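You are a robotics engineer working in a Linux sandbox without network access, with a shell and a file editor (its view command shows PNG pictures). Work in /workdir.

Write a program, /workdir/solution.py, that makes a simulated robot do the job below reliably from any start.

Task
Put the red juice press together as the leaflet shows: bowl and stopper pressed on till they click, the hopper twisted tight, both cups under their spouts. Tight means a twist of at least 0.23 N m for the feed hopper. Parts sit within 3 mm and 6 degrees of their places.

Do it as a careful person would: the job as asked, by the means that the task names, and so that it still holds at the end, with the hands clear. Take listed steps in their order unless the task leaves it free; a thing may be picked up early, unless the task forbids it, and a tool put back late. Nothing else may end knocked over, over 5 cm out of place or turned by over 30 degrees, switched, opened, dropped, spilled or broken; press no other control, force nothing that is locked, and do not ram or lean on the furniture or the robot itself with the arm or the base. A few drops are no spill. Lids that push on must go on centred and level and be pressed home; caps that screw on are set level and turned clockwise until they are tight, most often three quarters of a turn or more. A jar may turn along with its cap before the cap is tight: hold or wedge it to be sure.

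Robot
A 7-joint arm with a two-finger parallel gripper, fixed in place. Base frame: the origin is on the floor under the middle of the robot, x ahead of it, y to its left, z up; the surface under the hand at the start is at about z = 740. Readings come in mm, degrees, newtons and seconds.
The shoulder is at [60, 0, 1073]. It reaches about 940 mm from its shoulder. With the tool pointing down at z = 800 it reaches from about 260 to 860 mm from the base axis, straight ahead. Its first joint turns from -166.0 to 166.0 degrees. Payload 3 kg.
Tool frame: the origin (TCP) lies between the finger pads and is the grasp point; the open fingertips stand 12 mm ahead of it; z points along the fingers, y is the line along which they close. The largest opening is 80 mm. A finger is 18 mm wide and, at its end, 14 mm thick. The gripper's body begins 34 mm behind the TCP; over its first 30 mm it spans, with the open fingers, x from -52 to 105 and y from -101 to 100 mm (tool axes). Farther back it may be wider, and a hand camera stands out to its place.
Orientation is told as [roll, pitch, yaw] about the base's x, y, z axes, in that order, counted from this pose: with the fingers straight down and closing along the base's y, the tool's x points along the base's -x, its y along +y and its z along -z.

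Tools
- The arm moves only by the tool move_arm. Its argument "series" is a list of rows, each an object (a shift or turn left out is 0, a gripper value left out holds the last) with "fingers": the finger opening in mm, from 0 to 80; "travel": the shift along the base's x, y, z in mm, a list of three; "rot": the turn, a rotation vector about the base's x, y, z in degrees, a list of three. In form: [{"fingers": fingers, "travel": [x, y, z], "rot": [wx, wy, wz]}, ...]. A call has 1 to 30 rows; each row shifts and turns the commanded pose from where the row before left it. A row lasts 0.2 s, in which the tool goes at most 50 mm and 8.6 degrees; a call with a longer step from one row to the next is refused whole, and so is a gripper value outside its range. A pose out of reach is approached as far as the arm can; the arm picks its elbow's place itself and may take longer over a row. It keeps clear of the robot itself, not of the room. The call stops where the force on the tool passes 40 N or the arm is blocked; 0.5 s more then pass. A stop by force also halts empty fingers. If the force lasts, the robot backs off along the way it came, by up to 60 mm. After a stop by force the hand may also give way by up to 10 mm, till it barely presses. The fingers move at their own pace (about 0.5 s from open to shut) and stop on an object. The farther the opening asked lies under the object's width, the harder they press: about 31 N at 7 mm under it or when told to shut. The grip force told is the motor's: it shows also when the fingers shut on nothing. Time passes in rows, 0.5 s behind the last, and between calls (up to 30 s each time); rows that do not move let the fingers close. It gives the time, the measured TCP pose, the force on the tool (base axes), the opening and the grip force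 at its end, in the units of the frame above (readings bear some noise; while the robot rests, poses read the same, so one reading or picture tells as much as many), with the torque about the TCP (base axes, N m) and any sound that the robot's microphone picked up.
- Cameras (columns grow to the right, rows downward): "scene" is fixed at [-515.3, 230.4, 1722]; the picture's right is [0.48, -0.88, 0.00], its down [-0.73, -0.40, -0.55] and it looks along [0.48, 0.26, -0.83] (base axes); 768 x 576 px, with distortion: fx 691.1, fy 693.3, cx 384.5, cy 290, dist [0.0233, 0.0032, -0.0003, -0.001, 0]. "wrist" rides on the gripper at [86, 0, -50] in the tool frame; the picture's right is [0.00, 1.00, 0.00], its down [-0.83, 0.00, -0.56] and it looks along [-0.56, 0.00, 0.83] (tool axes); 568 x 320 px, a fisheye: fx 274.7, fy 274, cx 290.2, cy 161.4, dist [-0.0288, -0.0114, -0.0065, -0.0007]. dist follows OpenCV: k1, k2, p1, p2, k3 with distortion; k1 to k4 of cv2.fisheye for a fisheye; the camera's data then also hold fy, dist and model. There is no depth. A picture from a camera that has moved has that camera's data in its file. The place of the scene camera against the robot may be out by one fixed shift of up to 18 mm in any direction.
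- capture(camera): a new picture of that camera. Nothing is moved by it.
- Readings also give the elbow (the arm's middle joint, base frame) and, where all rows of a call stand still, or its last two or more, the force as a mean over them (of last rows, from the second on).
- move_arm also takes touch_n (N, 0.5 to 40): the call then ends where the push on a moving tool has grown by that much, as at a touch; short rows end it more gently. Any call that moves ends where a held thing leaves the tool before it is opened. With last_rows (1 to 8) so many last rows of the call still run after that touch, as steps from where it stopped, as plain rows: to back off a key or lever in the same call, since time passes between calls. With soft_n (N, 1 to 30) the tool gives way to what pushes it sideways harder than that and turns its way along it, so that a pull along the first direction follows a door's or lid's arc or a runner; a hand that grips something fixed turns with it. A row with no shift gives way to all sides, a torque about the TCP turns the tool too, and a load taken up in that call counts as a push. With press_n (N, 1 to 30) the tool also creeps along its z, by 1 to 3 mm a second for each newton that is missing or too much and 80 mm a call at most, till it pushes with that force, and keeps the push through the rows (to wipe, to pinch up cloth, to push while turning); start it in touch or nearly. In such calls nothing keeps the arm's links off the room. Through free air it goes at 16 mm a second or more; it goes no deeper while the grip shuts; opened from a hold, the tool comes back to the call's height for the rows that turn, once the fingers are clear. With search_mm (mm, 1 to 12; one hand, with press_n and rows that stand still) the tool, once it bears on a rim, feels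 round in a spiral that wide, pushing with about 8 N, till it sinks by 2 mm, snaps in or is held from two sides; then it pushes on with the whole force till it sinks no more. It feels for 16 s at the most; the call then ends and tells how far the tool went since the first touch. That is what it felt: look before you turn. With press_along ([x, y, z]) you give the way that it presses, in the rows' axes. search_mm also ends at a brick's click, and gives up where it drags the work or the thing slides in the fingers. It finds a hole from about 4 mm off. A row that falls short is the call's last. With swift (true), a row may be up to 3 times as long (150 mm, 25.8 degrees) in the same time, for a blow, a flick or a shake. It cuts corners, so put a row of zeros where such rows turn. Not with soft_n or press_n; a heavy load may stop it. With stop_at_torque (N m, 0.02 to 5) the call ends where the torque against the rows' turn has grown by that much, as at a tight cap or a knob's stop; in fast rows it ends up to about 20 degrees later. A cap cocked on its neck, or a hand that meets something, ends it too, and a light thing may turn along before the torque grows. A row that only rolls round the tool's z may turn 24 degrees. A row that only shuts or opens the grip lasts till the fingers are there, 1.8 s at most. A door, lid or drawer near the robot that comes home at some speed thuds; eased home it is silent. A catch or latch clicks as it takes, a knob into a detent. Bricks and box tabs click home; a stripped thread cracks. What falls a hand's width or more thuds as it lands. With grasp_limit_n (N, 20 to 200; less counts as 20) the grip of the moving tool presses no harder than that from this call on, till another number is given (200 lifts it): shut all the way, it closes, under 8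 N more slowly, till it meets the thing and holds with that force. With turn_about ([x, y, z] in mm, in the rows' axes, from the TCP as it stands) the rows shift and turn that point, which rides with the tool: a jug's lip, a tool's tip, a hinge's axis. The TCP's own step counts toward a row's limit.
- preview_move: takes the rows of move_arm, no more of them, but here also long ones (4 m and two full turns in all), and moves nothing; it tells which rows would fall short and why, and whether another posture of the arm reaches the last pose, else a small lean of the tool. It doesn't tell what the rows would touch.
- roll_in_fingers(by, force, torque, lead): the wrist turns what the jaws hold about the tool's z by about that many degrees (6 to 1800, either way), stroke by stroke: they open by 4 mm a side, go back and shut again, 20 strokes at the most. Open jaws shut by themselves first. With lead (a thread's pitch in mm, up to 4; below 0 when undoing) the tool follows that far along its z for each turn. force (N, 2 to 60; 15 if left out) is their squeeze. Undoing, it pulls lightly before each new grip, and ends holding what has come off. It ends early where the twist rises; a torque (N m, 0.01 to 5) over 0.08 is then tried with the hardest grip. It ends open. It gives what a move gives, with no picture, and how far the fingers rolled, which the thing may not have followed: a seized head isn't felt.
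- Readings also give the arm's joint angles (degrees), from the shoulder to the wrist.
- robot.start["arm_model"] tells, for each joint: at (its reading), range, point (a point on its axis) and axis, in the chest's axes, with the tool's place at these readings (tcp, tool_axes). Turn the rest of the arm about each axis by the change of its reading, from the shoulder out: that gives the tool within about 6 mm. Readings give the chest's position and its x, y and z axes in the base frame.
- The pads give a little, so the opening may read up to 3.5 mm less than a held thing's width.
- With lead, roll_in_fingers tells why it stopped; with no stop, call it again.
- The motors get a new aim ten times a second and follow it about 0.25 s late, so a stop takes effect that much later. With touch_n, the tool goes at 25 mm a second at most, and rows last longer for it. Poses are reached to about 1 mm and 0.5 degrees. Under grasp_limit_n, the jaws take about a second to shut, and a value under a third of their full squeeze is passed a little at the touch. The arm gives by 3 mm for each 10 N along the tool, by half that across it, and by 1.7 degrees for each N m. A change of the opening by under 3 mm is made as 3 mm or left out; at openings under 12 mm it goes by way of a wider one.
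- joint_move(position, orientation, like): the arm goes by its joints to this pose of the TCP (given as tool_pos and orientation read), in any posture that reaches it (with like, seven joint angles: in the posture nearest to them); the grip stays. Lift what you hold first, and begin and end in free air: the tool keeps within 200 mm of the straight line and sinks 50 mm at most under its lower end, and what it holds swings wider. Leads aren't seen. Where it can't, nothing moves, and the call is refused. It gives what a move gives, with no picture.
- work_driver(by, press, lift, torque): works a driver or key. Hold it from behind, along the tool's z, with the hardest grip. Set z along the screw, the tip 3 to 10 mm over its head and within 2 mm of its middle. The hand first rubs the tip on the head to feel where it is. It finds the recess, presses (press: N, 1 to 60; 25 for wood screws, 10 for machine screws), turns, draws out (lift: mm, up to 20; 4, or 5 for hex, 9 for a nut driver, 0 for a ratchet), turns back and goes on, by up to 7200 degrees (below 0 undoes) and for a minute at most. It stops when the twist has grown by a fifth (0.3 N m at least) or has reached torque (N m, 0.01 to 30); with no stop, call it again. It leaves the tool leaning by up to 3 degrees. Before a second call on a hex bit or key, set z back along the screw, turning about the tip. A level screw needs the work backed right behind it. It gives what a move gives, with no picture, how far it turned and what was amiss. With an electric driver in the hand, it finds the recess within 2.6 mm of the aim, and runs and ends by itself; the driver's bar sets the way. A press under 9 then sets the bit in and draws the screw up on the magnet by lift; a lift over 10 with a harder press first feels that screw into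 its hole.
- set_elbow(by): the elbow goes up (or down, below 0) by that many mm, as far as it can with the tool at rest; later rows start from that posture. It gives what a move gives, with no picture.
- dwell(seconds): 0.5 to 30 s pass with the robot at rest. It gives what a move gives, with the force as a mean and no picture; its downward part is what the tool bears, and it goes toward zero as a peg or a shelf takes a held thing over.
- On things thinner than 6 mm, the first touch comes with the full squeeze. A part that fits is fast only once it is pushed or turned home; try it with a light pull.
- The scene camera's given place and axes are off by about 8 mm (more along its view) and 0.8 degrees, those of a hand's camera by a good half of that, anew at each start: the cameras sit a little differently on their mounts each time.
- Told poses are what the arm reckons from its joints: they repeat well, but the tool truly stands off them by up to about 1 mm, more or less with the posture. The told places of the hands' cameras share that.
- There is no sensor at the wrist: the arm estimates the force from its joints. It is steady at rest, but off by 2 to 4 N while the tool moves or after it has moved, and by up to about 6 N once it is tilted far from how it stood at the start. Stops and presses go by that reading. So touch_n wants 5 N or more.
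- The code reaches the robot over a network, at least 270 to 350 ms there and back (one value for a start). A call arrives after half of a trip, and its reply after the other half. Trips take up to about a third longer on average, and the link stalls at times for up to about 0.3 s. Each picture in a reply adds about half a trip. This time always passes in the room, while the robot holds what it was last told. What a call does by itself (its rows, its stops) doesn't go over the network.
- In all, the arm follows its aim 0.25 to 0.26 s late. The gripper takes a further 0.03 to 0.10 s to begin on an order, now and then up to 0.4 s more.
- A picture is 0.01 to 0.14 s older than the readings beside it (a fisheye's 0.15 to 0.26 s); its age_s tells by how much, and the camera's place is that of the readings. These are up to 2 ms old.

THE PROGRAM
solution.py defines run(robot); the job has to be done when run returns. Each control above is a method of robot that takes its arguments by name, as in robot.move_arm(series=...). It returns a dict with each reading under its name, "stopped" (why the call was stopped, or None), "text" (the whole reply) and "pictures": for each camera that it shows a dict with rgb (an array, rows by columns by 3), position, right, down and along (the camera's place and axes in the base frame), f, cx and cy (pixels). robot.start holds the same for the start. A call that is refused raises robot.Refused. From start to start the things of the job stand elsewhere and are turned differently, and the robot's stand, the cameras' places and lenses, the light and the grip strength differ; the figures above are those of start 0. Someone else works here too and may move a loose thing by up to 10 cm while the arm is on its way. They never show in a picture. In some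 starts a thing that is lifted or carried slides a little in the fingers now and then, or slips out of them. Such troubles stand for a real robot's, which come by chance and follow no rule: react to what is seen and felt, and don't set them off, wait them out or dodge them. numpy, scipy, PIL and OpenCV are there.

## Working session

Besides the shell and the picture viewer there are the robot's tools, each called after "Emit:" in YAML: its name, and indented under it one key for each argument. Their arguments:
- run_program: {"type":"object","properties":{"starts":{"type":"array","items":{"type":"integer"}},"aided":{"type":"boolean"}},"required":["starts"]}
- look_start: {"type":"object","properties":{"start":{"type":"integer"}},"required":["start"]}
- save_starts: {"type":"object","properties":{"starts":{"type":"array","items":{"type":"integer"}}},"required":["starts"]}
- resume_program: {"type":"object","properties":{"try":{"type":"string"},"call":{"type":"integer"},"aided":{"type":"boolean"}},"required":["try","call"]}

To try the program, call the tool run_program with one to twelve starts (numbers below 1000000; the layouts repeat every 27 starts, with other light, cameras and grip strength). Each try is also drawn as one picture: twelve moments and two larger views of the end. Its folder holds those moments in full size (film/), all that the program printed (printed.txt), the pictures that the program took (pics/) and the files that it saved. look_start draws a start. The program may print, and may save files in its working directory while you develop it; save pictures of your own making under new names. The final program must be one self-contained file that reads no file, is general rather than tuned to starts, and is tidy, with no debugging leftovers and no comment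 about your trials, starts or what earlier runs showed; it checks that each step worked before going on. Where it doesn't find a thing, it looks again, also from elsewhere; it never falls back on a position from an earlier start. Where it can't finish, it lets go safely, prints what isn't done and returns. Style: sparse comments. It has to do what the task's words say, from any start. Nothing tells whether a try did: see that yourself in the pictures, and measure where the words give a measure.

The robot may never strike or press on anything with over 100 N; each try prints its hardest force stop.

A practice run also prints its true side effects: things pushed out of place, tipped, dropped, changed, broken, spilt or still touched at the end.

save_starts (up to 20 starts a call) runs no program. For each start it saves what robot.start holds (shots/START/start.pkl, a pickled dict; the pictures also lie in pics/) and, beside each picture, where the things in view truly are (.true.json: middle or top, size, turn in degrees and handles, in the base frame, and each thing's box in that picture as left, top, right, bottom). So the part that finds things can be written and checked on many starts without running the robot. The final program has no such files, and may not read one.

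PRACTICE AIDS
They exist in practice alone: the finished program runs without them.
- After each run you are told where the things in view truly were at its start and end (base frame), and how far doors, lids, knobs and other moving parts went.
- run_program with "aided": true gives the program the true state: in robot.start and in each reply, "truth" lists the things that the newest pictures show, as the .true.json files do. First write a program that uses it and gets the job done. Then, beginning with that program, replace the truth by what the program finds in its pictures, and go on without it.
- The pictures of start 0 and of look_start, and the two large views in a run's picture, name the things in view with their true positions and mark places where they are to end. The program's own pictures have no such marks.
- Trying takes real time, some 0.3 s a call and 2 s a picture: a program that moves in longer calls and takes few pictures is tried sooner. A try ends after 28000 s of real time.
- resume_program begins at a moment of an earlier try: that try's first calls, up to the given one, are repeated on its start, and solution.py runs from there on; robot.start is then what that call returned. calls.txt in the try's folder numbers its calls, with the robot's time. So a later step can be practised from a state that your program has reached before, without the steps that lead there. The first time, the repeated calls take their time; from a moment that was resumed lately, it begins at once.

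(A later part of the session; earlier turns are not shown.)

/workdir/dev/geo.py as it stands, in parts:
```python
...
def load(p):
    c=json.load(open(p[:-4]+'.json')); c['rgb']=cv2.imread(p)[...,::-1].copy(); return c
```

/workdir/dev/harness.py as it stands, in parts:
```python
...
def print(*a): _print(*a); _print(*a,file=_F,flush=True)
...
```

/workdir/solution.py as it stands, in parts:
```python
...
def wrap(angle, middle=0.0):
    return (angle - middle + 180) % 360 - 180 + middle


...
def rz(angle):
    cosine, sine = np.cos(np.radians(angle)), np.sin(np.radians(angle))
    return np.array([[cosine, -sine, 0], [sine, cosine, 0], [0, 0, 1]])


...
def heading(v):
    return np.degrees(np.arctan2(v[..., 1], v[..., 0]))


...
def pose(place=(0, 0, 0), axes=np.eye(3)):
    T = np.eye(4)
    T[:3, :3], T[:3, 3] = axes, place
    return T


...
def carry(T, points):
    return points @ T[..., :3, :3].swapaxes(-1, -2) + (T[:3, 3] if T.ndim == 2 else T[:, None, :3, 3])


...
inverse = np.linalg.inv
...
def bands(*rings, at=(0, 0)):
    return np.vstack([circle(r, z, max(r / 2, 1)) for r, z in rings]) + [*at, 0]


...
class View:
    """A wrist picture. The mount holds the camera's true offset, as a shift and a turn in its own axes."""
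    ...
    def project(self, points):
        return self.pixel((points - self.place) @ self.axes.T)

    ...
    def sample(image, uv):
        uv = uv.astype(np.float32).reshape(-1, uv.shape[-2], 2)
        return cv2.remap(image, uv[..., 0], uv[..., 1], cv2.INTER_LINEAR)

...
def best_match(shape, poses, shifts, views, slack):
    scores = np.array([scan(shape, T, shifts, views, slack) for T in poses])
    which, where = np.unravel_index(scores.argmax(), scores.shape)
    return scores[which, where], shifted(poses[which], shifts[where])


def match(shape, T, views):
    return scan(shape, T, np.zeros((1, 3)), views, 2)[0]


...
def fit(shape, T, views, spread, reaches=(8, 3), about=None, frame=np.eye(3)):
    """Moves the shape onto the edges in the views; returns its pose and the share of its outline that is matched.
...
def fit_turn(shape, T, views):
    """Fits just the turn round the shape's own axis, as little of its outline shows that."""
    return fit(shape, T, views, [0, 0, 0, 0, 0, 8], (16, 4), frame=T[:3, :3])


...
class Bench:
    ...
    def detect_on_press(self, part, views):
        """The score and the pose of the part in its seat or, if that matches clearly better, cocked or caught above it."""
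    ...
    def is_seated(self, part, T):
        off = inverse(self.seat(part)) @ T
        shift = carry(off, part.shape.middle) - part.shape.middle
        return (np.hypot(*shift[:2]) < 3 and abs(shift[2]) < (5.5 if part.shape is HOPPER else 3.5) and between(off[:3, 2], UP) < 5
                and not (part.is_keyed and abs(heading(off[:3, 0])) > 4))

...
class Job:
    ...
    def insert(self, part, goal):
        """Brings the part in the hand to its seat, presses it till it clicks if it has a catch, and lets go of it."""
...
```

View /tmp/a326.png

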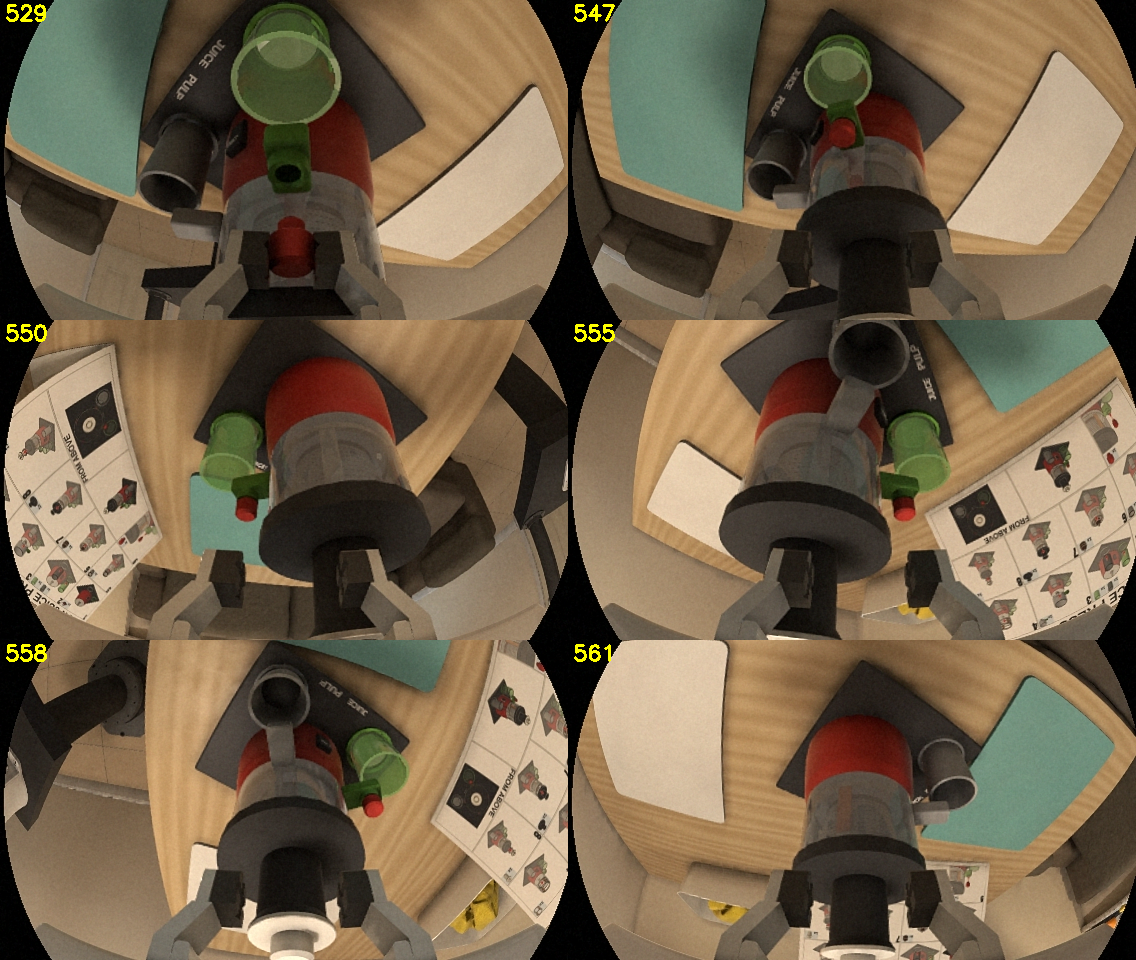

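View /tmp/a320.png

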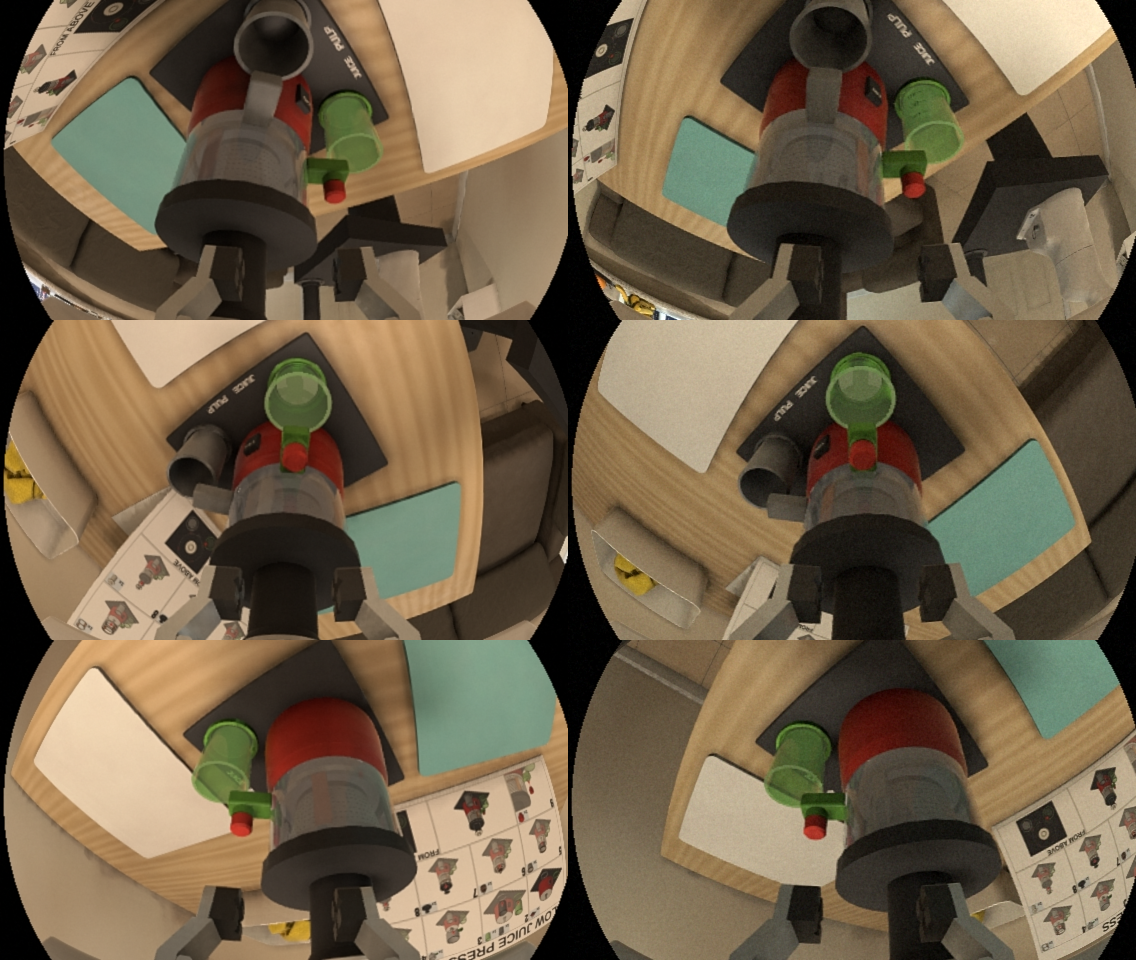

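```bash
cd /workdir && cp solution.py dev/final_v3.py && cat > /tmp/an326.py <<'EOF'
import sys, json, glob, os
sys.path.insert(0,'/workdir')
import numpy as np, cv2
import importlib.util
spec=importlib.util.spec_from_file_location('sol','/workdir/dev/final_v3.py'); S=importlib.util.module_from_spec(spec); spec.loader.exec_module(S)
d='/workdir/runs/071_start326/pics/'
mount=np.zeros(6)
def view(n,opening=80):
    p=json.load(open(d+f'{n:03d}_wrist.json')); p['rgb']=cv2.imread(d+f'{n:03d}_wrist.png')[...,::-1].copy()
    told=S.pose(p['position'],np.array([p['right'],p['down'],p['along']]).T)
    return S.View(p,mount,told@S.inverse(S.CAMERA),opening)
nums=sorted(int(os.path.basename(f).split('_')[0]) for f in glob.glob(d+'*_wrist.png'))
print(nums[:60])
yaw=-157
motor=S.pose(np.array([421,589,740.])-S.rz(yaw)@np.array([0,-27,0]),S.rz(yaw))
print(motor[:3,3])
vs=[view(n,38) for n in nums if 490<n<600 and n not in (517,522,529)]
motor,q=S.fit(S.MOTOR,motor,vs,[8,8,1.2,0,0,4,4,4,5,0.6,0.6,0.6],(12,8,5,3,3))
print('motor',motor[:3,3],S.heading(motor[:3,0]),q,'mount',mount)
V=[view(n,38) for n in (547,550,555)]
for v in V: print(S.fit(S.MOTOR,motor,[v],[0]*6,(3,))[1])
b=S.Bench(None); b.motor.pose=motor
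st=b.stopper
for skew in (-8,-4,-2,0,2,4,8):
    st.seat[:2,3]=S.rz(skew)[:2,:2]@S.SOCKET
    sc,T=b.detect_on_press(st,V)
    print(skew,round(sc,3),S.carry(T,st.shape.middle).round(1),b.is_seated(st,T), S.match(st.shape,T,V))
V4=[view(n,38) for n in (494,497,500,505)]
seat=b.seat(b.bowl)
for VV in ([view(n,47) for n in (491,494,497,500)],[view(n,38) for n in (558,561,564,567)]):
    _,T=S.best_match(S.BOWL,[seat@S.pose(axes=S.rz(y)) for y in range(-180,180,4)],np.zeros((1,3)),VV,2)
    print('coarse',S.wrap(S.heading(T[:3,0])-S.heading(seat[:3,0])))
    T,_=S.fit(S.BOWL,S.fit_turn(S.BOWL,T,VV)[0],VV,[0.5,0.5,1,0,0,4],(3,))
    print('skew',S.wrap(S.heading(T[:3,0])-S.heading(seat[:3,0])))
for v in V:
    uv=v.project(np.array([[454,641,872.]]))
    print(uv, v.sample(v.colour,uv[None])[0])
top=S.carry(motor,S.bands((65,40),(59.5,84)))
first=[view(n) for n in nums[1:16]]
m0=S.pose(np.array([493,636,740.])-S.rz(-139)@np.array([0,-27,0]),S.rz(-139))
for n,v in zip(nums[1:30],[view(n) for n in nums[1:30]]):
    print(n, round(S.fit(S.MOTOR,m0,[v],[0]*6,(3,))[1],2), round(S.fit(S.MOTOR,motor,[v],[0]*6,(3,))[1],2), end=' | ')
EOF
python3 /tmp/an326.py; sed -n 1,80p runs/071_start326/calls.txt | tr '\n' ';' | cut -c1-2500
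```

```text
[0, 4, 8, 11, 15, 19, 22, 27, 30, 34, 40, 43, 47, 52, 55, 74, 77, 81, 84, 88, 91, 95, 98, 102, 105, 109, 112, 116, 122, 127, 135, 144, 147, 150, 154, 157, 160, 166, 172, 179, 187, 191, 194, 197, 200, 204, 208, 214, 220, 234, 238, 241, 244, 247, 250, 256, 261, 268, 287, 290]
[431.54974047 564.14636896 740.        ]
motor [432.71353271 562.92651507 739.72927165] -157.08808723109746 0.5050102644029796 mount [-0.6903994   6.62203328 -4.72878202  0.20029617  0.22718036 -0.20367944]
0.5530195402238015
0.5696809831281319
0.5008999842739125
-8 0.317 [454.9 639.3 868.3] False 0.36173152165258354
-4 0.325 [455.3 639.6 868.4] False 0.3650534573361442
-2 0.457 [455.4 639.3 868.3] False 0.3609715296258055
0 0.465 [455.3 639.4 868.3] True 0.36360054690771026
2 0.465 [455.2 639.4 868.3] True 0.36468933919497915
4 0.453 [455.  639.5 868.3] False 0.3634364188733707
8 0.327 [455.  639.7 868.4] False 0.36824249296062045
coarse 0.0
skew -0.09768020111656028
coarse -12.0
skew -13.60304203965373
[[271.53812165 132.0493925 ]] [[ 0.95361215 -0.08943675 -1.2001048 ]]
[[245.42638646 190.83406115]] [[ 0.9316598  -0.0695693  -0.95576286]]
[[337.38569675 188.11644549]] [[ 0.89358974 -0.05076646 -0.9454067 ]]
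4 0.58 0.11 | 8 0.47 0.11 | 11 0.57 0.08 | 15 0.5 0.08 | 19 0.24 0.0 | 22 0.51 0.0 | 27 0.53 0.1 | 30 0.63 0.11 | 34 0.64 0.15 | 40 0.43 0.09 | 43 0.64 0.08 | 47 0.52 0.11 | 52 0.5 0.12 | 55 0.43 0.09 | 74 0.1 0.73 | 77 0.09 0.66 | 81 0.1 0.67 | 84 0.13 0.69 | 88 0.1 0.68 | 91 0.1 0.67 | 95 0.1 0.72 | 98 0.12 0.32 | 102 0.11 0.55 | 105 0.13 0.62 | 109 0.1 0.6 | 112 0.0 0.0 | 116 0.28 0.45 | 122 0.1 0.38 | 127 0.0 0.07 | 1 0.2 s capture;2 0.8 s preview_move;3 3.9 s move_arm;4 4.2 s capture;5 4.8 s preview_move;6 6.6 s move_arm;7 6.9 s capture;8 7.5 s preview_move;9 10.7 s move_arm;10 11.0 s capture;11 12.8 s preview_move;12 16.6 s move_arm;13 16.9 s capture;14 17.5 s preview_move;15 19.1 s move_arm;16 19.5 s capture;17 20.1 s preview_move;18 22.1 s move_arm;19 22.4 s capture;20 23.0 s preview_move;21 27.5 s move_arm;22 29.0 s set_elbow;23 29.3 s capture;24 29.9 s preview_move;25 32.3 s move_arm;26 32.7 s capture;27 33.3 s preview_move;28 35.2 s move_arm;29 35.6 s capture;30 40.1 s preview_move;31 44.1 s move_arm;32 45.8 s set_elbow;33 46.1 s capture;34 46.7 s preview_move;35 50.0 s move_arm;36 50.3 s capture;37 51.0 s preview_move;38 54.4 s move_arm;39 54.8 s capture;40 55.4 s preview_move;41 57.8 s move_arm;42 59.3 s set_elbow;43 59.6 s capture;44 60.2 s preview_move;45 62.0 s move_arm;46 62.3 s capture;47 81.5 s move_arm;48 82.0 s preview_move;49 85.4 s move_arm;50 87.2 s move_arm;51 89.8 s move_arm;52 91.1 s move_arm;53 92.1 s move_arm;54 99.0 s move_arm;55 103.8 s move_arm;56 105.5 s move_arm;57 107.3 s move_arm;58 107.8 s preview_move;59 111.2 s move_arm;60 111.5 s capture;61 112.1 s preview_move;62 115.3 s move_arm;63 115.7 s capture;64 116.3 s preview_move;65 119.5 s move_arm;66 119.9 s capture;67 121.5 s preview_move;68 124.8 s move_arm;69 125.1 s capture;70 125.7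 s preview_move;71 128.9 s move_arm;72 129.2 s capture;73 129.8 s preview_move;74 133.2 s move_arm;75 133.5 s capture;76 134.1 s preview_move;77 137.4 s move_arm;78 137.8 s capture;79 139.9 s preview_move;80 142.0 s move_arm;
```

```bash
cd /workdir && sh dev/build.sh && ls src && wc -l solution.py && cat dev/sum.sh dev/s.sh dev/tr.sh dev/build.sh dev/final.sh && sed -n 28,60p runs/070_start311/calls.txt | tr '\n' ';'
```

```text
1_geometry.py
2_shapes.py
3_models.py
4_vision.py
5_arm.py
6_parts.py
7_bench.py
8_job.py
1773 solution.py
# usage: sum.sh NNN
for d in /workdir/runs/$1_*; do echo "== $(basename $d) $(grep -c lowered $d/debug.txt) lowerings; picks $(grep -c 'as seen' $d/debug.txt); $(grep -E 'HEARD|STOP|SLIDE|POSTURE|joint_move' $d/debug.txt | grep -v 'torque grew' | sed -E 's/ +/ /g; s/stopped in row [0-9]+: //; s/\[.*\]//' | cut -c1-42 | tr '\n' ';' | cut -c1-420)"; done
# usage: s.sh run pattern
grep -E "$2" /workdir/runs/$1/debug.txt | sed -E 's/ +/ /g; s/\[ /[/g; s/stopped in row/row/' | cut -c1-${3:-200}
# usage: tr.sh run from to
awk -v a=$2 -v b=$3 '$1>=a && $1<=b' /workdir/runs/$1/trace.txt | sed -E 's/ +/ /g; s/move_arm//; s/\.0([],])/\1/g; s/, /,/g; s/.press_along[^]]*\]//; s/ (g bowl|hopper) / /g; s/ ?topper .*\/[0-9]+//' | cut -c1-${4:-220}
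cd /workdir; cat src/*.py dev/harness.py $1 > solution.py; python -m pyflakes solution.py 2>/dev/null; python -c "import ast;ast.parse(open('solution.py').read())"
cd /workdir; cat src/*.py | grep -vE '^\s*debug\(' > solution.py; python dev/lint.py; python -c "import ast;ast.parse(open('solution.py').read())"; grep -n debug solution.py; wc solution.py
28 38.4 s set_elbow;29 38.8 s capture;30 43.6 s preview_move;31 46.1 s move_arm;32 46.4 s capture;33 47.1 s preview_move;34 50.5 s move_arm;35 50.8 s capture;36 51.5 s preview_move;37 54.8 s move_arm;38 55.1 s capture;39 55.8 s preview_move;40 58.2 s move_arm;41 58.6 s capture;42 59.2 s preview_move;43 60.9 s move_arm;44 61.2 s capture;45 63.8 s capture;46 64.5 s preview_move;47 66.8 s move_arm;48 67.2 s capture;49 67.8 s preview_move;50 69.5 s move_arm;51 69.8 s capture;52 70.5 s preview_move;53 73.8 s move_arm;54 74.2 s capture;55 75.7 s preview_move;56 79.6 s move_arm;57 80.0 s capture;58 80.6 s preview_move;59 83.0 s move_arm;60 83.3 s capture;
```

Emit:
run_program:
  starts: [326]
  aided: true

```text
start 326: the program ran to its end; ended at 906 s after 543 calls; force stops 0; side effects: none; picture: runs/072_start326/film.png
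truly, at the start (base frame, mm): juicer motor middle [493.0, 636.0, 804.0], turned -139.0 degrees; juice cup middle [164.0, 614.0, 784.0], turned 137.0 degrees; pulp cup middle [499.0, 315.0, 784.0], turned -92.0 degrees; wiper cage middle [89.0, 819.0, 781.0], turned -61.0 degrees; strainer basket middle [716.0, 164.0, 782.0], turned -130.0 degrees; auger middle [602.0, 514.0, 776.0], turned 128.0 degrees; pusher middle [698.0, 460.0, 788.0], turned -52.0 degrees; juicing bowl middle [324.0, 808.0, 789.0], turned -44.0 degrees; feed hopper middle [791.0, 321.0, 785.0], turned -119.0 degrees; spout stopper middle [240.0, 735.0, 759.0], turned 73.0 degrees
truly, at the end (base frame, mm): juicer motor middle [425.0, 592.0, 804.0], turned -157.0 degrees; juice cup middle [468.0, 669.0, 788.0], turned 2.0 degrees; pulp cup middle [341.0, 617.0, 788.0], turned 110.0 degrees; pusher middle [435.0, 567.0, 968.0], turned 97.0 degrees; juicing bowl middle [431.0, 578.0, 879.0], turned -157.0 degrees; feed hopper middle [436.0, 567.0, 949.0], turned -166.0 degrees; spout stopper middle [459.0, 644.0, 868.0], turned -90.0 degrees
hopper: it has moved
The juice press is assembled.
```

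```bash
cd /workdir && tail -42 runs/072_start326/trace.txt | sed -E 's/ +/ /g; s/move_arm//; s/\.0([],])/\1/g; s/, /,/g' | cut -c1-230; tail -14 runs/072_start326/debug.txt | cut -c1-200; grep -n "def \|^class " dev/harness.py dev/resume.py
```

```text
468  {} [ -2.4 -152.3 -26.2] t783.9 [365.3,459.5,991.6] [0.1,-14,56.6] F [0.9,1.2,1.2] [-0.16,0.03,0.05] o 47.0 J [38,1,19,134,0,30,0] g bowl [431,578,879] -157.0/0 hopper [436,567,949] -166.0/0 topper [218,751,759] 70.0/0 
471  {} [139.8 61.1 25.8] t788.1 [505.7,520.8,1017.2] [0.2,0,146.8] F [0.7,0.1,1.3] [-0.1,0.15,0.04] o 47.0 J [32,28,21,89,-11,65,-91] g bowl [431,578,879] -157.0/0 hopper [436,567,949] -166.0/0 topper [218,751,759] 70.0/0 
474  {} [-23.3 114.4 0.1] t792.2 [482.3,634.7,1018.5] [0,0,-123.7] F [1.2,0.1,-0.4] [-0.1,-0.07,0.03] o 47.0 J [38,49,33,58,-25,79,-170] g bowl [431,578,879] -157.0/0 hopper [436,567,949] -166.0/0 topper [218,751,759] 70.0/0 
477  {} [ 0. 0. 25.] t795.4 [482.6,634.4,1042.3] [-0.1,0,-124] F [1.5,0.4,0.3] [-0.12,0.08,-0.04] o 47.0 J [38,49,34,55,-25,82,-170] g bowl [431,578,879] -157.0/0 hopper [436,567,949] -166.0/0 topper [218,751,759] 70.0/0 
478  {} [-232.3 108. -135.1] t798.0 [250.4,742,907.3] [0.1,0.4,167.9] F [2.2,0.4,1.2] [-0.17,0.34,0.13] o 47.0 J [61,53,24,64,-21,66,-83] g bowl [431,578,879] -157.0/0 hopper [436,567,949] -166.0/0 topper [218,751,759] 70.0/0 
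479  {'touch_n': 8} [ -0.2 0.4 -24.7] t799.8 [249.4,742.1,882.5] [-0.4,-0.2,168.2] F [0.3,0.8,1.7] [-0.21,-0.14,0.09] o 47.0 J [61,55,24,66,-21,63,-83] g bowl [431,578,879] -157.0/0 hopper [436,567,949] -166.0/0 topper [218,751,75
482  {} [-43.6 -52.7 -11.2] t804.0 [205.7,690.1,872.1] [-0.1,-13.9,77.8] F [1.5,0.3,0.4] [-0.05,0.06,0.03] o 47.0 J [72,36,6,102,-8,28,5] g bowl [431,578,879] -157.0/0 hopper [436,567,949] -166.0/0 topper [218,751,759] 70.0/0 
485  {} [-18.4 66.2 11.1] t808.3 [187.2,755.6,883.2] [0,0.2,-11.9] F [1,-0.4,1.1] [-0.16,-0.03,-0.04] o 47.0 J [86,53,-8,66,8,62,89] g bowl [431,578,879] -157.0/0 hopper [436,567,949] -166.0/0 topper [218,751,759] 70.0/0 
487  {} [0 0 0] t812.7 [187.3,755.6,883.2] [0,0.2,-11.9] F [1.2,-0.1,0.1] [-0.23,-0.04,-0.14] o 38.0 J [86,53,-8,66,8,62,89] g bowl [431,578,879] -157.0/0 hopper [436,567,949] -166.0/0 topper [218,751,759] 70.0/0 
489  {} [ 25.8 -11.9 -14.4] t815.6 [212.4,744.2,868.5] [0.2,-10.2,46.9] F [0.4,0.9,1.3] [-0.12,0.12,0.11] o 38.0 J [80,47,-1,81,-6,44,37] g bowl [431,578,879] -157.0/0 hopper [436,567,949] -166.0/0 topper [218,751,759] 70.0/0 
490  {'touch_n': 8} [ 0.4 -0.1 -54.9] t818.7 [213.3,744.4,813.2] [0.2,-10.2,46.7] F [1.5,1.5,1.8] [-0.24,0.15,-0.05] o 38.0 J [81,53,-3,79,-5,39,37] g bowl [431,578,879] -157.0/0 hopper [436,567,949] -166.0/0 topper [218,751,759] 
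492  {} [ 0.6 0.9 -6.5] t820.6 [214.4,744.5,806.5] [-0.1,-9.8,46.7] F [1,0.5,1.4] [-0.15,0.12,0.06] o 38.0 J [81,54,-3,78,-5,40,36] g bowl [431,578,879] -157.0/0 hopper [436,567,949] -166.0/0 topper [218,751,759] 70.0/0 
493  {'touch_n': 6} [ 4.5 4.8 -37.4] t823.0 [219.1,749.2,769.6] [-0.1,-9.8,46.8] F [1.1,0.7,2.1] [-0.2,0.11,0.04] o 38.0 J [81,59,-3,74,-5,39,36] g bowl [431,578,879] -157.0/0 hopper [436,567,949] -166.0/0 topper [218,751,759] 70.
494  {} [0 0 0] t824.3 [219,749.4,769.1] [-0.1,-9.8,46.7] F [0.8,0.7,1] [-0.2,-0.03,0.1] o 17.1 J [81,59,-3,74,-5,39,36] g bowl [431,578,879] -157.0/0 hopper [436,567,949] -166.0/0 topper [219,750,760] 70.0/1 
495  {} [0 0 0] t825.3 [219,749.5,769.2] [-0.1,-9.8,46.8] F [0.7,0.7,0.9] [-0.2,-0.03,0.11] o 17.1 J [81,59,-3,74,-5,39,36] g bowl [431,578,879] -157.0/0 hopper [436,567,949] -166.0/0 topper [219,750,760] 70.0/1 
497  {} [ 0. 0. 25.] t827.4 [219.2,749.7,793.9] [-0.1,-9.8,46.8] F [1.4,0.5,-1.1] [-0.08,0.19,0.08] o 17.1 J [81,56,-2,76,-5,40,36] g bowl [431,578,879] -157.0/0 hopper [436,567,949] -166.0/0 topper [219,750,784] 70.0/1 
501  {} [ 0. 0. 180.] t831.3 [219.3,749,974.6] [-0.1,-9.8,46.7] F [1.9,0.5,0.5] [-0.29,0.28,-0.05] o 16.8 J [80,40,-1,76,-5,56,35] g bowl [431,578,879] -157.0/0 hopper [436,567,949] -166.0/0 topper [219,749,965] 69.0/1 
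502  {} [ 241.9 -106.2 26.3] t837.4 [459.4,641.1,999.5] [-0.2,-9.9,-112.7] F [1.4,0.4,0.7] [-0.22,0.15,-0.06] o 16.8 J [52,66,24,24,-23,101,-185] g bowl [431,578,879] -157.0/0 hopper [436,567,949] -166.0/0 topper [459,641,990] -90
503  {'touch_n': 8} [ 1. 2.4 -88.8] t841.9 [461.8,645.6,912] [-0.1,-9.9,-112.3] F [0.6,0.7,1.9] [-0.16,-0.02,-0.02] o 16.8 J [48,64,25,43,-24,87,-182] g bowl [431,578,879] -157.0/0 hopper [436,567,949] -166.0/0 topper [462,645,902
505  {} [ -1.6 -1.9 -11.3] t843.8 [459.9,643.7,900.1] [-0.1,-10,-112.3] F [1.9,1.2,0.7] [-0.19,0.16,0.01] o 17.4 J [47,63,26,46,-24,84,-182] g bowl [431,578,879] -157.0/0 hopper [436,567,949] -166.0/0 topper [460,643,891] -90.0/1 
506  {'touch_n': 6} [ 0. 0. -29.2] t849.0 [459.8,644.1,882.9] [-0.1,-10,-112.3] F [0.8,0.6,2.5] [-0.06,0.17,0.11] o 17.7 J [47,64,25,47,-24,83,-182] g bowl [431,578,879] -157.0/0 hopper [436,567,949] -166.0/0 topper [460,644,873] 
507  {'touch_n': 10} [ 0. 0. -17.2] t851.1 [459.5,644.3,882] [-0.1,-10,-112.3] F [0.2,0.7,1.1] [-0.1,0.21,0.03] o 17.7 J [47,64,25,47,-24,83,-182] g bowl [431,578,879] -157.0/0 hopper [436,567,949] -166.0/0 topper [459,644,873] -9
508  {} [1.3 0. 5. ] t852.6 [461.2,643.9,887.1] [-0.1,-10,-112.3] F [0.7,1.5,-0.8] [-0.2,0.16,-0.05] o 17.7 J [47,64,25,46,-24,83,-182] g bowl [431,578,879] -157.0/0 hopper [436,567,949] -166.0/0 topper [461,643,878] -90.0/1 
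509  {'touch_n': 9} [ 0. 0. -21.3] t855.1 [460.7,644.2,883.8] [-0.1,-10,-112.3] F [-0.7,0.7,1] [-0.01,0.05,-0.13] o 17.7 J [47,64,25,46,-24,83,-182] g bowl [431,578,879] -157.0/0 hopper [436,567,949] -166.0/0 topper [461,644,874] 
510  {} [-2.6 0. 5. ] t856.6 [459.3,643.2,888.7] [-0.1,-10,-112.3] F [0.7,1,0.1] [-0.01,0.14,0.14] o 17.7 J [47,63,26,48,-24,83,-182] g bowl [431,578,879] -157.0/0 hopper [436,567,949] -166.0/0 topper [459,643,879] -90.0/1 
511  {'touch_n': 9} [ 0. 0. -23.1] t860.6 [459.2,644.3,878.3] [-0.1,-10,-112.3] F [0.3,0.2,1.8] [-0.12,-0.14,0.12] o 17.7 J [47,64,25,47,-24,82,-182] g bowl [431,578,879] -157.0/0 hopper [436,567,949] -166.0/0 topper [459,644,869]
512  {} [-0.2 -0.3 -3. ] t861.9 [459,643.6,878] [-0.1,-9.9,-112.3] F [-0.1,0.7,5.9] [-0.18,-0.07,0.15] o 17.7 J [47,64,25,48,-24,82,-181] g bowl [431,578,879] -157.0/0 hopper [436,567,949] -166.0/0 topper [459,643,869] -90.0/1 
513  {} [-0.2 -0.3 -3. ] t863.1 [459.1,643.6,877.9] [-0.1,-9.7,-112.3] F [-0.5,1.7,10] [-0.2,-0.07,0.14] o 17.7 J [47,64,25,48,-24,81,-181] g bowl [431,578,879] -157.0/0 hopper [436,567,949] -166.0/0 topper [459,643,869] -90.0/1 
514  {} [-0.2 -0.3 -3. ] t864.4 [459.2,643.7,877.9] [-0.1,-9.6,-112.3] F [-1.4,0.3,14.8] [-0.22,-0.06,0.14] o 17.7 J [47,64,25,48,-24,81,-181] g bowl [431,578,879] -157.0/0 hopper [436,567,949] -166.0/0 topper [459,644,869] -90.0/
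515  {} [-0.2 -0.3 -3. ] t865.6 [459.2,643.7,877.7] [0,-9.4,-112.4] F [-0.3,1,18.4] [-0.23,-0.1,0.11] o 17.7 J [46,64,26,49,-24,81,-181] g bowl [431,578,879] -157.0/0 hopper [436,567,949] -166.0/0 topper [459,644,868] -90.0/1 
516  {} [-0.2 -0.3 -3. ] t866.8 [458.8,644.1,877.1] [-0.1,-9.4,-112.4] F [-1.6,-0.7,22.8] [-0.32,-0.12,0.11] o 17.7 J [46,64,26,49,-24,81,-181] g bowl [431,578,879] -157.0/0 hopper [436,567,949] -166.0/0 topper [459,644,868] -90.0
517  {} [ 1. 1.6 14.2] t868.2 [458.9,644.2,877.2] [-0.1,-9.6,-112.3] F [-0.2,3.9,0.4] [-0.08,-0.25,0.12] o 17.7 J [46,64,26,49,-24,81,-181] g bowl [431,578,879] -157.0/0 hopper [436,567,949] -166.0/0 topper [459,644,868] -90.0/0 
518  {} [0 0 0] t869.5 [458.6,643.2,877.1] [0,-10.1,-112.3] F [1.3,1.8,1.4] [-0.42,0.04,-0.13] o 37.7 J [47,64,25,48,-24,82,-181] g bowl [431,578,879] -157.0/0 hopper [436,567,949] -166.0/0 topper [459,644,868] -90.0/0 
519  {} [ 3. 7.3 44.3] t871.3 [461.3,650.3,921.7] [0,-10.1,-112.3] F [1.4,0.7,0.7] [-0.3,0.11,0.04] o 37.7 J [50,67,25,36,-24,91,-183] g bowl [431,578,879] -157.0/0 hopper [436,567,949] -166.0/0 topper [459,644,868] -90.0/0 
532  {} [ 0. 0. 168.3] t877.6 [460.8,649.5,956.7] [0,-9.9,-112.3] F [0.8,1.7,-0.1] [-0.3,0.16,-0.02] o 37.7 J [53,68,20,27,-19,96,-186] g bowl [431,578,879] -157.0/0 hopper [436,567,949] -166.0/0 topper [459,644,868] -90.0/0 
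533  {} [ -85.6 -138.7 173.3] t880.0 [375.1,510.6,1129.1] [0,-10,-112.3] F [1.2,2,-0.4] [-0.31,0.07,0] o 37.7 J [34,16,28,90,-8,86,-184] g bowl [431,578,879] -157.0/0 hopper [436,567,949] -166.0/0 topper [459,644,868] -90.0/0 
534 joint_move {'position': [328.31085706184666,536.8769097375516,1130],'orientation': [0,-13.999999999999995,-2.636867637062366],'like': [67.4175066511981,4.202546034425182,-0.37300218721649825,106.21335233751867,-14.431726190460
536  {} [ 36. 72. -155.1] t889.8 [364.4,609.1,974.6] [-0.1,-14.1,-2.7] F [0.9,0.8,1.1] [-0.16,0.14,-0.13] o 37.7 J [57,26,11,98,-23,53,82] g bowl [431,578,879] -157.0/0 hopper [436,567,949] -166.0/0 topper [459,644,868] -90.0/0 
539  {} [ 0. 0. 55.] t892.0 [364.9,608.9,1029.6] [0,-14,-2.7] F [0.7,1,-0.1] [-0.21,0.22,0.05] o 37.7 J [56,23,12,95,-21,59,80] g bowl [431,578,879] -157.0/0 hopper [436,567,949] -166.0/0 topper [459,644,868] -90.0/0 
540  {} [153.5 -48.9 35.2] t896.8 [517.8,560.3,1066.3] [0,-14,147.6] F [0.2,0.4,1.3] [-0.21,-0.17,0.1] o 37.7 J [23,41,38,68,-10,79,-92] g bowl [431,578,879] -157.0/0 hopper [436,567,949] -166.0/0 topper [459,644,868] -90.0/0 
541  {'touch_n': 8} [ 0. -0.1 -90.7] t901.2 [518.5,560.3,975] [0,-13.9,147.3] F [0.6,0.5,3.3] [-0.35,-0.13,-0.02] o 37.7 J [22,44,36,77,-11,68,-93] g bowl [431,578,879] -157.0/0 hopper [436,567,949] -166.0/0 topper [459,644,868] -
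543  {} [ 0. 0. 185.] t905.6 [518,559.6,1159] [0,-13.9,147.3] F [0,0.2,1.3] [-0.33,-0.17,-0.11] o 37.7 J [28,43,37,50,-10,94,-91] g bowl [431,578,879] -157.0/0 hopper [436,567,949] -166.0/0 topper [459,644,868] -90.0/0 
    short: row 1 (row 1: the arm is stretched; short by 18.0 mm and 0.0 degrees; another posture of the arm reaches the last pose)
    short: row 1, 2 (row 1: the arm is stretched; short by 56.0 mm and 0.0 degrees; another posture of the arm reaches the last pose)
    short: row 1, 2 (row 1: the arm is stretched; short by 56.0 mm and 0.0 degrees; another posture of the arm reaches the last pose)
    short: row 1, 2 (row 1: the arm is stretched; short by 56.0 mm and 0.0 degrees; another posture of the arm reaches the last pose)
    short: row 1, 2, 3 (row 1: the arm is stretched; short by 146.0 mm and 0.0 degrees; another posture of the arm reaches the last pose)
    short: row 1, 2 (row 1: the arm is stretched; short by 56.0 mm and 0.0 degrees; another posture of the arm reaches the last pose)
    short: row 1, 2 (row 1: the arm is stretched; short by 56.0 mm and 0.0 degrees; another posture of the arm reaches the last pose)
    short: row 1, 2, 3 (row 1: the arm is stretched; short by 146.0 mm and 0.0 degrees; another posture of the arm reaches the last pose)
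    joint_move [55.4, 4.4, 12.0, 106.2, -15.6, 65.5, 76.1]
  [542 p118 901s c83] check motor <[436.5 566.6 738.5] [   0.     0.  -157.3] err[ 1.1 -0.5 -1.5] tilt 0/0 yaw -0.3> 0.53
  [542 p118 901s c83] on press stopper <[459.6 643.1 854.7] [  -0.2   -0.2 -157.3] err[ 0.6 -0.9 -2.3] tilt 0/0> 0.69 0.45
  [542 p118 901s c83] on press stopper <[457.3 647.8 855.7] [  -8.1   28.1 -155.4] err[ 0.1  0.3 -2.1] tilt 21/0> 0.46 0.21
  [542 p118 901s c83] verify stopper <[459.6 643.1 854.7] [  -0.2   -0.2 -157.3] err[ 0.6 -0.9 -2.3] tilt 0/0> 0.45 True
The juice press is assembled.
dev/harness.py:8:def print(*a): _print(*a); _print(*a,file=_F,flush=True)
dev/harness.py:9:def _dbg(*a): _print(*a,file=_F,flush=True)
dev/harness.py:10:def _fmt(a,part):
dev/harness.py:22:def debug(*args):
dev/harness.py:26:def _watch(r):
dev/harness.py:34:class _Spy:
dev/harness.py:35:    def __init__(s,robot): s._r=robot; s.start=robot.start; s.Refused=robot.Refused
dev/harness.py:36:    def __getattr__(s,name):
dev/harness.py:38:        def call(**kw):
dev/harness.py:60:def _init2(self,robot): _init(self,robot); _S['job']=self
dev/harness.py:62:def run(robot):
dev/resume.py:5:def Kinematics(start): return _K(_st)
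dev/resume.py:6:def _survey(self):
dev/resume.py:15:def _survey2(self):
```

```bash
cd /workdir && cat > solution.py <<'EOF'
import numpy as np
def show(r):
    print(r['time'], r['tool_pos'], r['orientation'], r['ft_force'], r['torque'], r['opening'], r.get('heard'), r['stopped'])
    for t in r.get('truth', []):
        if 'stopper' in str(t) or 'bowl' in str(t): print('   ', str(t)[:260])
def run(robot):
    print(robot.start['text'][:700])
    show(robot.start)
    show(robot.move_arm(series=[{}]))
    for i in range(2):
        show(robot.move_arm(series=[{'travel':[-0.05,-0.07,-1.0]}]))
    show(robot.move_arm(series=[{'travel':[0.2,0.3,4.0]}]*5))
    show(robot.move_arm(series=[{'travel':[0,0,2.0]}]*2))
    show(robot.move_arm(series=[{'travel':[0,0,2.0]}]*2))
    show(robot.move_arm(series=[{'travel':[0,0,2.0]}]*2))
EOF
```

```text
(no output)
```

Emit:
resume_program:
  try: "071_start326"
  call: 491
  aided: true

```text
start 326: the program ran to its end; ended at 852 s after 7 calls; force stops 0; side effects: jc stopper is still touched; picture: runs/073_start326/film.png
truly, at the start (base frame, mm): juicer motor middle [493.0, 636.0, 804.0], turned -139.0 degrees; juice cup middle [164.0, 614.0, 784.0], turned 137.0 degrees; pulp cup middle [499.0, 315.0, 784.0], turned -92.0 degrees; wiper cage middle [89.0, 819.0, 781.0], turned -61.0 degrees; strainer basket middle [716.0, 164.0, 782.0], turned -130.0 degrees; auger middle [602.0, 514.0, 776.0], turned 128.0 degrees; pusher middle [698.0, 460.0, 788.0], turned -52.0 degrees; juicing bowl middle [324.0, 808.0, 789.0], turned -44.0 degrees; feed hopper middle [791.0, 321.0, 785.0], turned -119.0 degrees; spout stopper middle [240.0, 735.0, 759.0], turned 73.0 degrees
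truly, at the end (base frame, mm): juicer motor middle [421.0, 589.0, 804.0], turned -157.0 degrees; juice cup middle [463.0, 666.0, 788.0], turned -137.0 degrees; pulp cup middle [337.0, 613.0, 788.0], turned 12.0 degrees; pusher middle [433.0, 564.0, 968.0], turned 159.0 degrees; juicing bowl middle [427.0, 575.0, 879.0], turned -157.0 degrees; feed hopper middle [432.0, 564.0, 949.0], turned -1.0 degrees; spout stopper middle [454.0, 638.0, 878.0], turned 131.0 degrees; juicer leaflet middle [558.0, 921.0, 873.0], turned -43.0 degrees; teal draining board middle [220.0, 772.0, 744.0], turned -49.0 degrees; white draining board middle [676.0, 341.0, 744.0], turned -52.0 degrees
out stopper', 'centre': [455.0, 640.0, 867.0], 'size': [19.0, 19.0, 22.0], 'yaw': 131.0, 'tilt': 1, 'foot_top_z': [856.0, 879.0]}
845.6 [455.1, 641.3, 876.8] [0.2, -8.9, -112.1] [-3.6, -0.1, 34.5] [-0.22, 0.08, -0.04] 17.7 None None
    {'name': 'juicing bowl', 'centre': [427.0, 575.0, 879.0], 'size': [137.0, 135.0, 82.0], 'yaw': -157.0, 'tilt': 0, 'foot_top_z': [838.0, 920.0]}
    {'name': 'spout stopper', 'centre': [455.0, 640.0, 867.0], 'size': [19.0, 19.0, 22.0], 'yaw': 131.0, 'tilt': 1, 'foot_top_z': [856.0, 879.0]}
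846.7 [455.1, 641.3, 876.8] [0.2, -8.9, -112.1] [-4.1, -0.7, 36.3] [-0.23, 0.09, -0.05] 17.7 None None
    {'name': 'juicing bowl', 'centre': [427.0, 575.0, 879.0], 'size': [137.0, 135.0, 82.0], 'yaw': -157.0, 'tilt': 0, 'foot_top_z': [838.0, 920.0]}
    {'name': 'spout stopper', 'centre': [455.0, 640.0, 867.0], 'size': [19.0, 19.0, 22.0], 'yaw': 131.0, 'tilt': 1, 'foot_top_z': [856.0, 879.0]}
848.5 [454.7, 640.9, 877.6] [0.1, -9.6, -112.1] [0.3, 4.1, 4.4] [-0.18, -0.06, -0.03] 17.7 None None
    {'name': 'juicing bowl', 'centre': [427.0, 575.0, 879.0], 'size': [137.0, 135.0, 82.0], 'yaw': -157.0, 'tilt': 0, 'foot_top_z': [838.0, 920.0]}
    {'name': 'spout stopper', 'centre': [454.0, 640.0, 868.0], 'size': [19.0, 19.0, 22.0], 'yaw': 131.0, 'tilt': 0, 'foot_top_z': [857.0, 879.0]}
849.8 [455.0, 640.6, 879.8] [0.1, -9.6, -112.1] [2.1, 7.4, 0.1] [-0.17, 0.06, -0.1] 17.7 None None
    {'name': 'juicing bowl', 'centre': [427.0, 575.0, 879.0], 'size': [137.0, 135.0, 82.0], 'yaw': -157.0, 'tilt': 0, 'foot_top_z': [838.0, 920.0]}
    {'name': 'spout stopper', 'centre': [454.0, 640.0, 870.0], 'size': [19.0, 19.0, 22.0], 'yaw': 131.0, 'tilt': 0, 'foot_top_z': [859.0, 881.0]}
851.1 [454.9, 640.7, 880.7] [0.1, -9.6, -112.1] [2.8, 8.3, -4.2] [-0.11, 0.12, -0.1] 17.7 None None
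    {'name': 'juicing bowl', 'centre': [427.0, 575.0, 879.0], 'size': [137.0, 135.0, 82.0], 'yaw': -157.0, 'tilt': 0, 'foot_top_z': [838.0, 920.0]}
    {'name': 'spout stopper', 'centre': [454.0, 640.0, 871.0], 'size': [19.0, 19.0, 22.0], 'yaw': 131.0, 'tilt': 0, 'foot_top_z': [860.0, 882.0]}
852.3 [455.0, 638.9, 887.1] [0.2, -9.9, -112.1] [1.6, 1.4, -0.4] [-0.24, 0.22, -0.1] 17.7 None None
    {'name': 'juicing bowl', 'centre': [427.0, 575.0, 879.0], 'size': [137.0, 135.0, 82.0], 'yaw': -157.0, 'tilt': 0, 'foot_top_z': [838.0, 920.0]}
    {'name': 'spout stopper', 'centre': [454.0, 638.0, 878.0], 'size': [19.0, 19.0, 22.0], 'yaw': 131.0, 'tilt': 0, 'foot_top_z': [867.0, 889.0]}
```

```bash
cd /workdir && cat > solution.py <<'EOF'
import numpy as np
out=[]
def show(r,tag=''):
    t=[t for t in r.get('truth', []) if 'stopper' in t['name']]
    out.append(f"{tag} {r['tool_pos']} {r['orientation']} F{r['ft_force']} {r['torque']} {r.get('heard')} {r['stopped']} {t and (t[0]['centre'],t[0]['tilt'])}")
def run(robot):
    show(robot.start,'start')
    for d in ([1,0],[1,0],[-2,0],[0,1],[0,1],[0,-2],[0,-1],[0,-1],[0,2],[-1,0],[-1,0],[2,0]):
        show(robot.move_arm(series=[{'travel':[d[0],d[1],0]}]),str(d))
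    open('out.txt','w').write('\n'.join(out))
EOF
```

```text
(no output)
```

Emit:
resume_program:
  try: "071_start326"
  call: 491
  aided: true

```text
start 326: the program ran to its end; ended at 856 s after 12 calls; force stops 0; side effects: jc bowl is still touched; jc stopper is still touched; picture: runs/074_start326/film.png
truly, at the start (base frame, mm): juicer motor middle [493.0, 636.0, 804.0], turned -139.0 degrees; juice cup middle [164.0, 614.0, 784.0], turned 137.0 degrees; pulp cup middle [499.0, 315.0, 784.0], turned -92.0 degrees; wiper cage middle [89.0, 819.0, 781.0], turned -61.0 degrees; strainer basket middle [716.0, 164.0, 782.0], turned -130.0 degrees; auger middle [602.0, 514.0, 776.0], turned 128.0 degrees; pusher middle [698.0, 460.0, 788.0], turned -52.0 degrees; juicing bowl middle [324.0, 808.0, 789.0], turned -44.0 degrees; feed hopper middle [791.0, 321.0, 785.0], turned -119.0 degrees; spout stopper middle [240.0, 735.0, 759.0], turned 73.0 degrees
truly, at the end (base frame, mm): juicer motor middle [421.0, 589.0, 804.0], turned -157.0 degrees; juice cup middle [463.0, 666.0, 788.0], turned -137.0 degrees; pulp cup middle [337.0, 613.0, 788.0], turned 12.0 degrees; pusher middle [433.0, 564.0, 968.0], turned 159.0 degrees; juicing bowl middle [427.0, 575.0, 879.0], turned -157.0 degrees; feed hopper middle [432.0, 564.0, 949.0], turned -1.0 degrees; spout stopper middle [455.0, 641.0, 867.0], turned 131.0 degrees; juicer leaflet middle [558.0, 921.0, 873.0], turned -43.0 degrees; teal draining board middle [220.0, 772.0, 744.0], turned -49.0 degrees; white draining board middle [676.0, 341.0, 744.0], turned -52.0 degrees
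```

```bash
cd /workdir && cat runs/074_start326/out.txt
```

```text
start [455.1, 641.3, 876.8] [0.2, -8.9, -112.1] F[-3.2, 0.7, 32.8] [-0.2, 0.08, -0.04] None None ([455.0, 640.0, 867.0], 1)
[1, 0] [455.1, 641.3, 876.8] [0.1, -9.1, -112.1] F[-6.3, -2.8, 33.4] [-0.26, 0.12, -0.07] None None ([455.0, 641.0, 867.0], 1)
[1, 0] [455.2, 641.3, 876.8] [0.1, -9.1, -112.0] F[-8.4, -3.9, 34.1] [-0.28, 0.12, -0.07] None None ([455.0, 641.0, 867.0], 1)
[-2, 0] [455.1, 641.3, 876.8] [0.2, -8.9, -112.1] F[-2.9, 1.2, 32.8] [-0.23, 0.1, -0.03] None None ([455.0, 641.0, 867.0], 1)
[0, 1] [455.1, 641.3, 876.8] [0.2, -9.0, -112.1] F[-4.4, -2.8, 33.9] [-0.26, 0.11, -0.03] None None ([455.0, 641.0, 867.0], 1)
[0, 1] [455.1, 641.5, 876.8] [0.3, -9.1, -112.2] F[-4.0, -5.9, 33.9] [-0.32, 0.09, -0.05] None None ([455.0, 641.0, 867.0], 1)
[0, -2] [455.1, 641.5, 876.8] [0.3, -8.9, -112.1] F[-3.0, 1.1, 32.9] [-0.25, 0.02, -0.14] None None ([455.0, 641.0, 867.0], 1)
[0, -1] [455.1, 641.4, 876.8] [0.3, -8.8, -112.1] F[-2.2, 4.2, 32.2] [-0.23, 0.0, -0.1] None None ([455.0, 641.0, 867.0], 1)
[0, -1] [455.1, 641.4, 876.8] [0.3, -8.7, -112.1] F[-1.2, 7.1, 30.8] [-0.21, 0.01, -0.12] None None ([455.0, 641.0, 867.0], 1)
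[0, 2] [455.1, 641.4, 876.8] [0.3, -8.9, -112.1] F[-3.2, 0.8, 33.2] [-0.23, 0.03, -0.09] None None ([455.0, 641.0, 867.0], 1)
[-1, 0] [455.1, 641.4, 876.8] [0.3, -8.9, -112.1] F[-1.4, 1.1, 32.9] [-0.23, 0.03, -0.09] None None ([455.0, 641.0, 867.0], 1)
[-1, 0] [455.1, 641.4, 876.8] [0.3, -8.8, -112.1] F[0.4, 1.4, 32.5] [-0.23, 0.03, -0.05] None None ([455.0, 641.0, 867.0], 1)
[2, 0] [455.1, 641.5, 876.8] [0.3, -8.9, -112.1] F[-3.2, 0.8, 33.0] [-0.24, 0.02, -0.1] None None ([455.0, 641.0, 867.0], 1)
```

```bash
cd /workdir && cat > solution.py <<'EOF'
import numpy as np
out=[]
def show(r,tag=''):
    t=[t for t in r.get('truth', []) if 'stopper' in t['name']]
    out.append(f"{tag} {r['tool_pos']} {r['orientation']} F{r['ft_force']} {r['torque']} o{r['opening']} {r.get('heard')} {r['stopped']} {t and (t[0]['centre'],t[0]['tilt'])}")
    return r
def run(robot):
    show(robot.start,'start')
    show(robot.move_arm(series=[{'travel':[0.2,0.3,4.0]}]*5),'relax')
    show(robot.move_arm(series=[{'fingers':38}]),'open')
    from scipy.spatial.transform import Rotation as R
    z=R.from_euler('xyz',robot.start['orientation'],degrees=True).as_matrix()@[0,0,-1]
    show(robot.move_arm(series=[{'travel':(-z*10).tolist()}]*3),'back')
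    r=show(robot.move_arm(series=[{'fingers':0}]*4),'shut')
    goal=np.array([455.1,641.0,879])-z*12+[0,0,8]
    show(robot.move_arm(series=[{'travel':((goal-r['tool_pos'])/2).tolist()}]*2),'over')
    show(robot.move_arm(series=[{'travel':[0,0,-1]}]*16,touch_n=6),'touch')
    for i in range(7):
        r=show(robot.move_arm(series=[{'travel':[-0.1,-0.15,-1.5]}]*2),'push')
        if r.get('heard') or r['ft_force'][2]>31: break
    open('out.txt','w').write('\n'.join(out))
EOF
grep -l "verify stopper.*False" runs/0[56]*/debug.txt | tr '\n' ' '; echo; ls -d runs/0[56]*/ | wc -l; grep -c "verify stopper" runs/06[5-9]*/debug.txt | tr '\n' ' ' | sed 's/runs\///g; s/\/debug.txt//g'
```

```text
runs/062_start120/debug.txt runs/067_start150/debug.txt 
74
065_start135:0 065_start136:1 065_start137:1 065_start138:1 065_start139:1 065_start141:1 065_start144:1 065_start145:1 067_start135:1 067_start146:1 067_start147:1 067_start148:1 067_start149:1 067_start150:5 067_start151:1 067_start152:1 067_start162:1 069_start153:1 069_start154:0 069_start155:1 069_start156:1 069_start157:1 069_start158:1 069_start304:1 069_start305:0 069_start306:1 
```

Emit:
resume_program:
  try: "071_start326"
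  call: 491
  aided: true

```text
start 326: the program ran to its end; ended at 864 s after 13 calls; force stops 0; side effects: jc stopper is still touched; picture: runs/075_start326/film.png
truly, at the start (base frame, mm): juicer motor middle [493.0, 636.0, 804.0], turned -139.0 degrees; juice cup middle [164.0, 614.0, 784.0], turned 137.0 degrees; pulp cup middle [499.0, 315.0, 784.0], turned -92.0 degrees; wiper cage middle [89.0, 819.0, 781.0], turned -61.0 degrees; strainer basket middle [716.0, 164.0, 782.0], turned -130.0 degrees; auger middle [602.0, 514.0, 776.0], turned 128.0 degrees; pusher middle [698.0, 460.0, 788.0], turned -52.0 degrees; juicing bowl middle [324.0, 808.0, 789.0], turned -44.0 degrees; feed hopper middle [791.0, 321.0, 785.0], turned -119.0 degrees; spout stopper middle [240.0, 735.0, 759.0], turned 73.0 degrees
truly, at the end (base frame, mm): juicer motor middle [421.0, 589.0, 804.0], turned -157.0 degrees; juice cup middle [463.0, 666.0, 788.0], turned -137.0 degrees; pulp cup middle [337.0, 613.0, 788.0], turned 12.0 degrees; pusher middle [433.0, 564.0, 968.0], turned 159.0 degrees; juicing bowl middle [427.0, 575.0, 879.0], turned -157.0 degrees; feed hopper middle [432.0, 564.0, 949.0], turned -1.0 degrees; spout stopper middle [455.0, 641.0, 868.0], turned 129.0 degrees; juicer leaflet middle [558.0, 921.0, 873.0], turned -43.0 degrees; teal draining board middle [220.0, 772.0, 744.0], turned -49.0 degrees; white draining board middle [676.0, 341.0, 744.0], turned -52.0 degrees
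```

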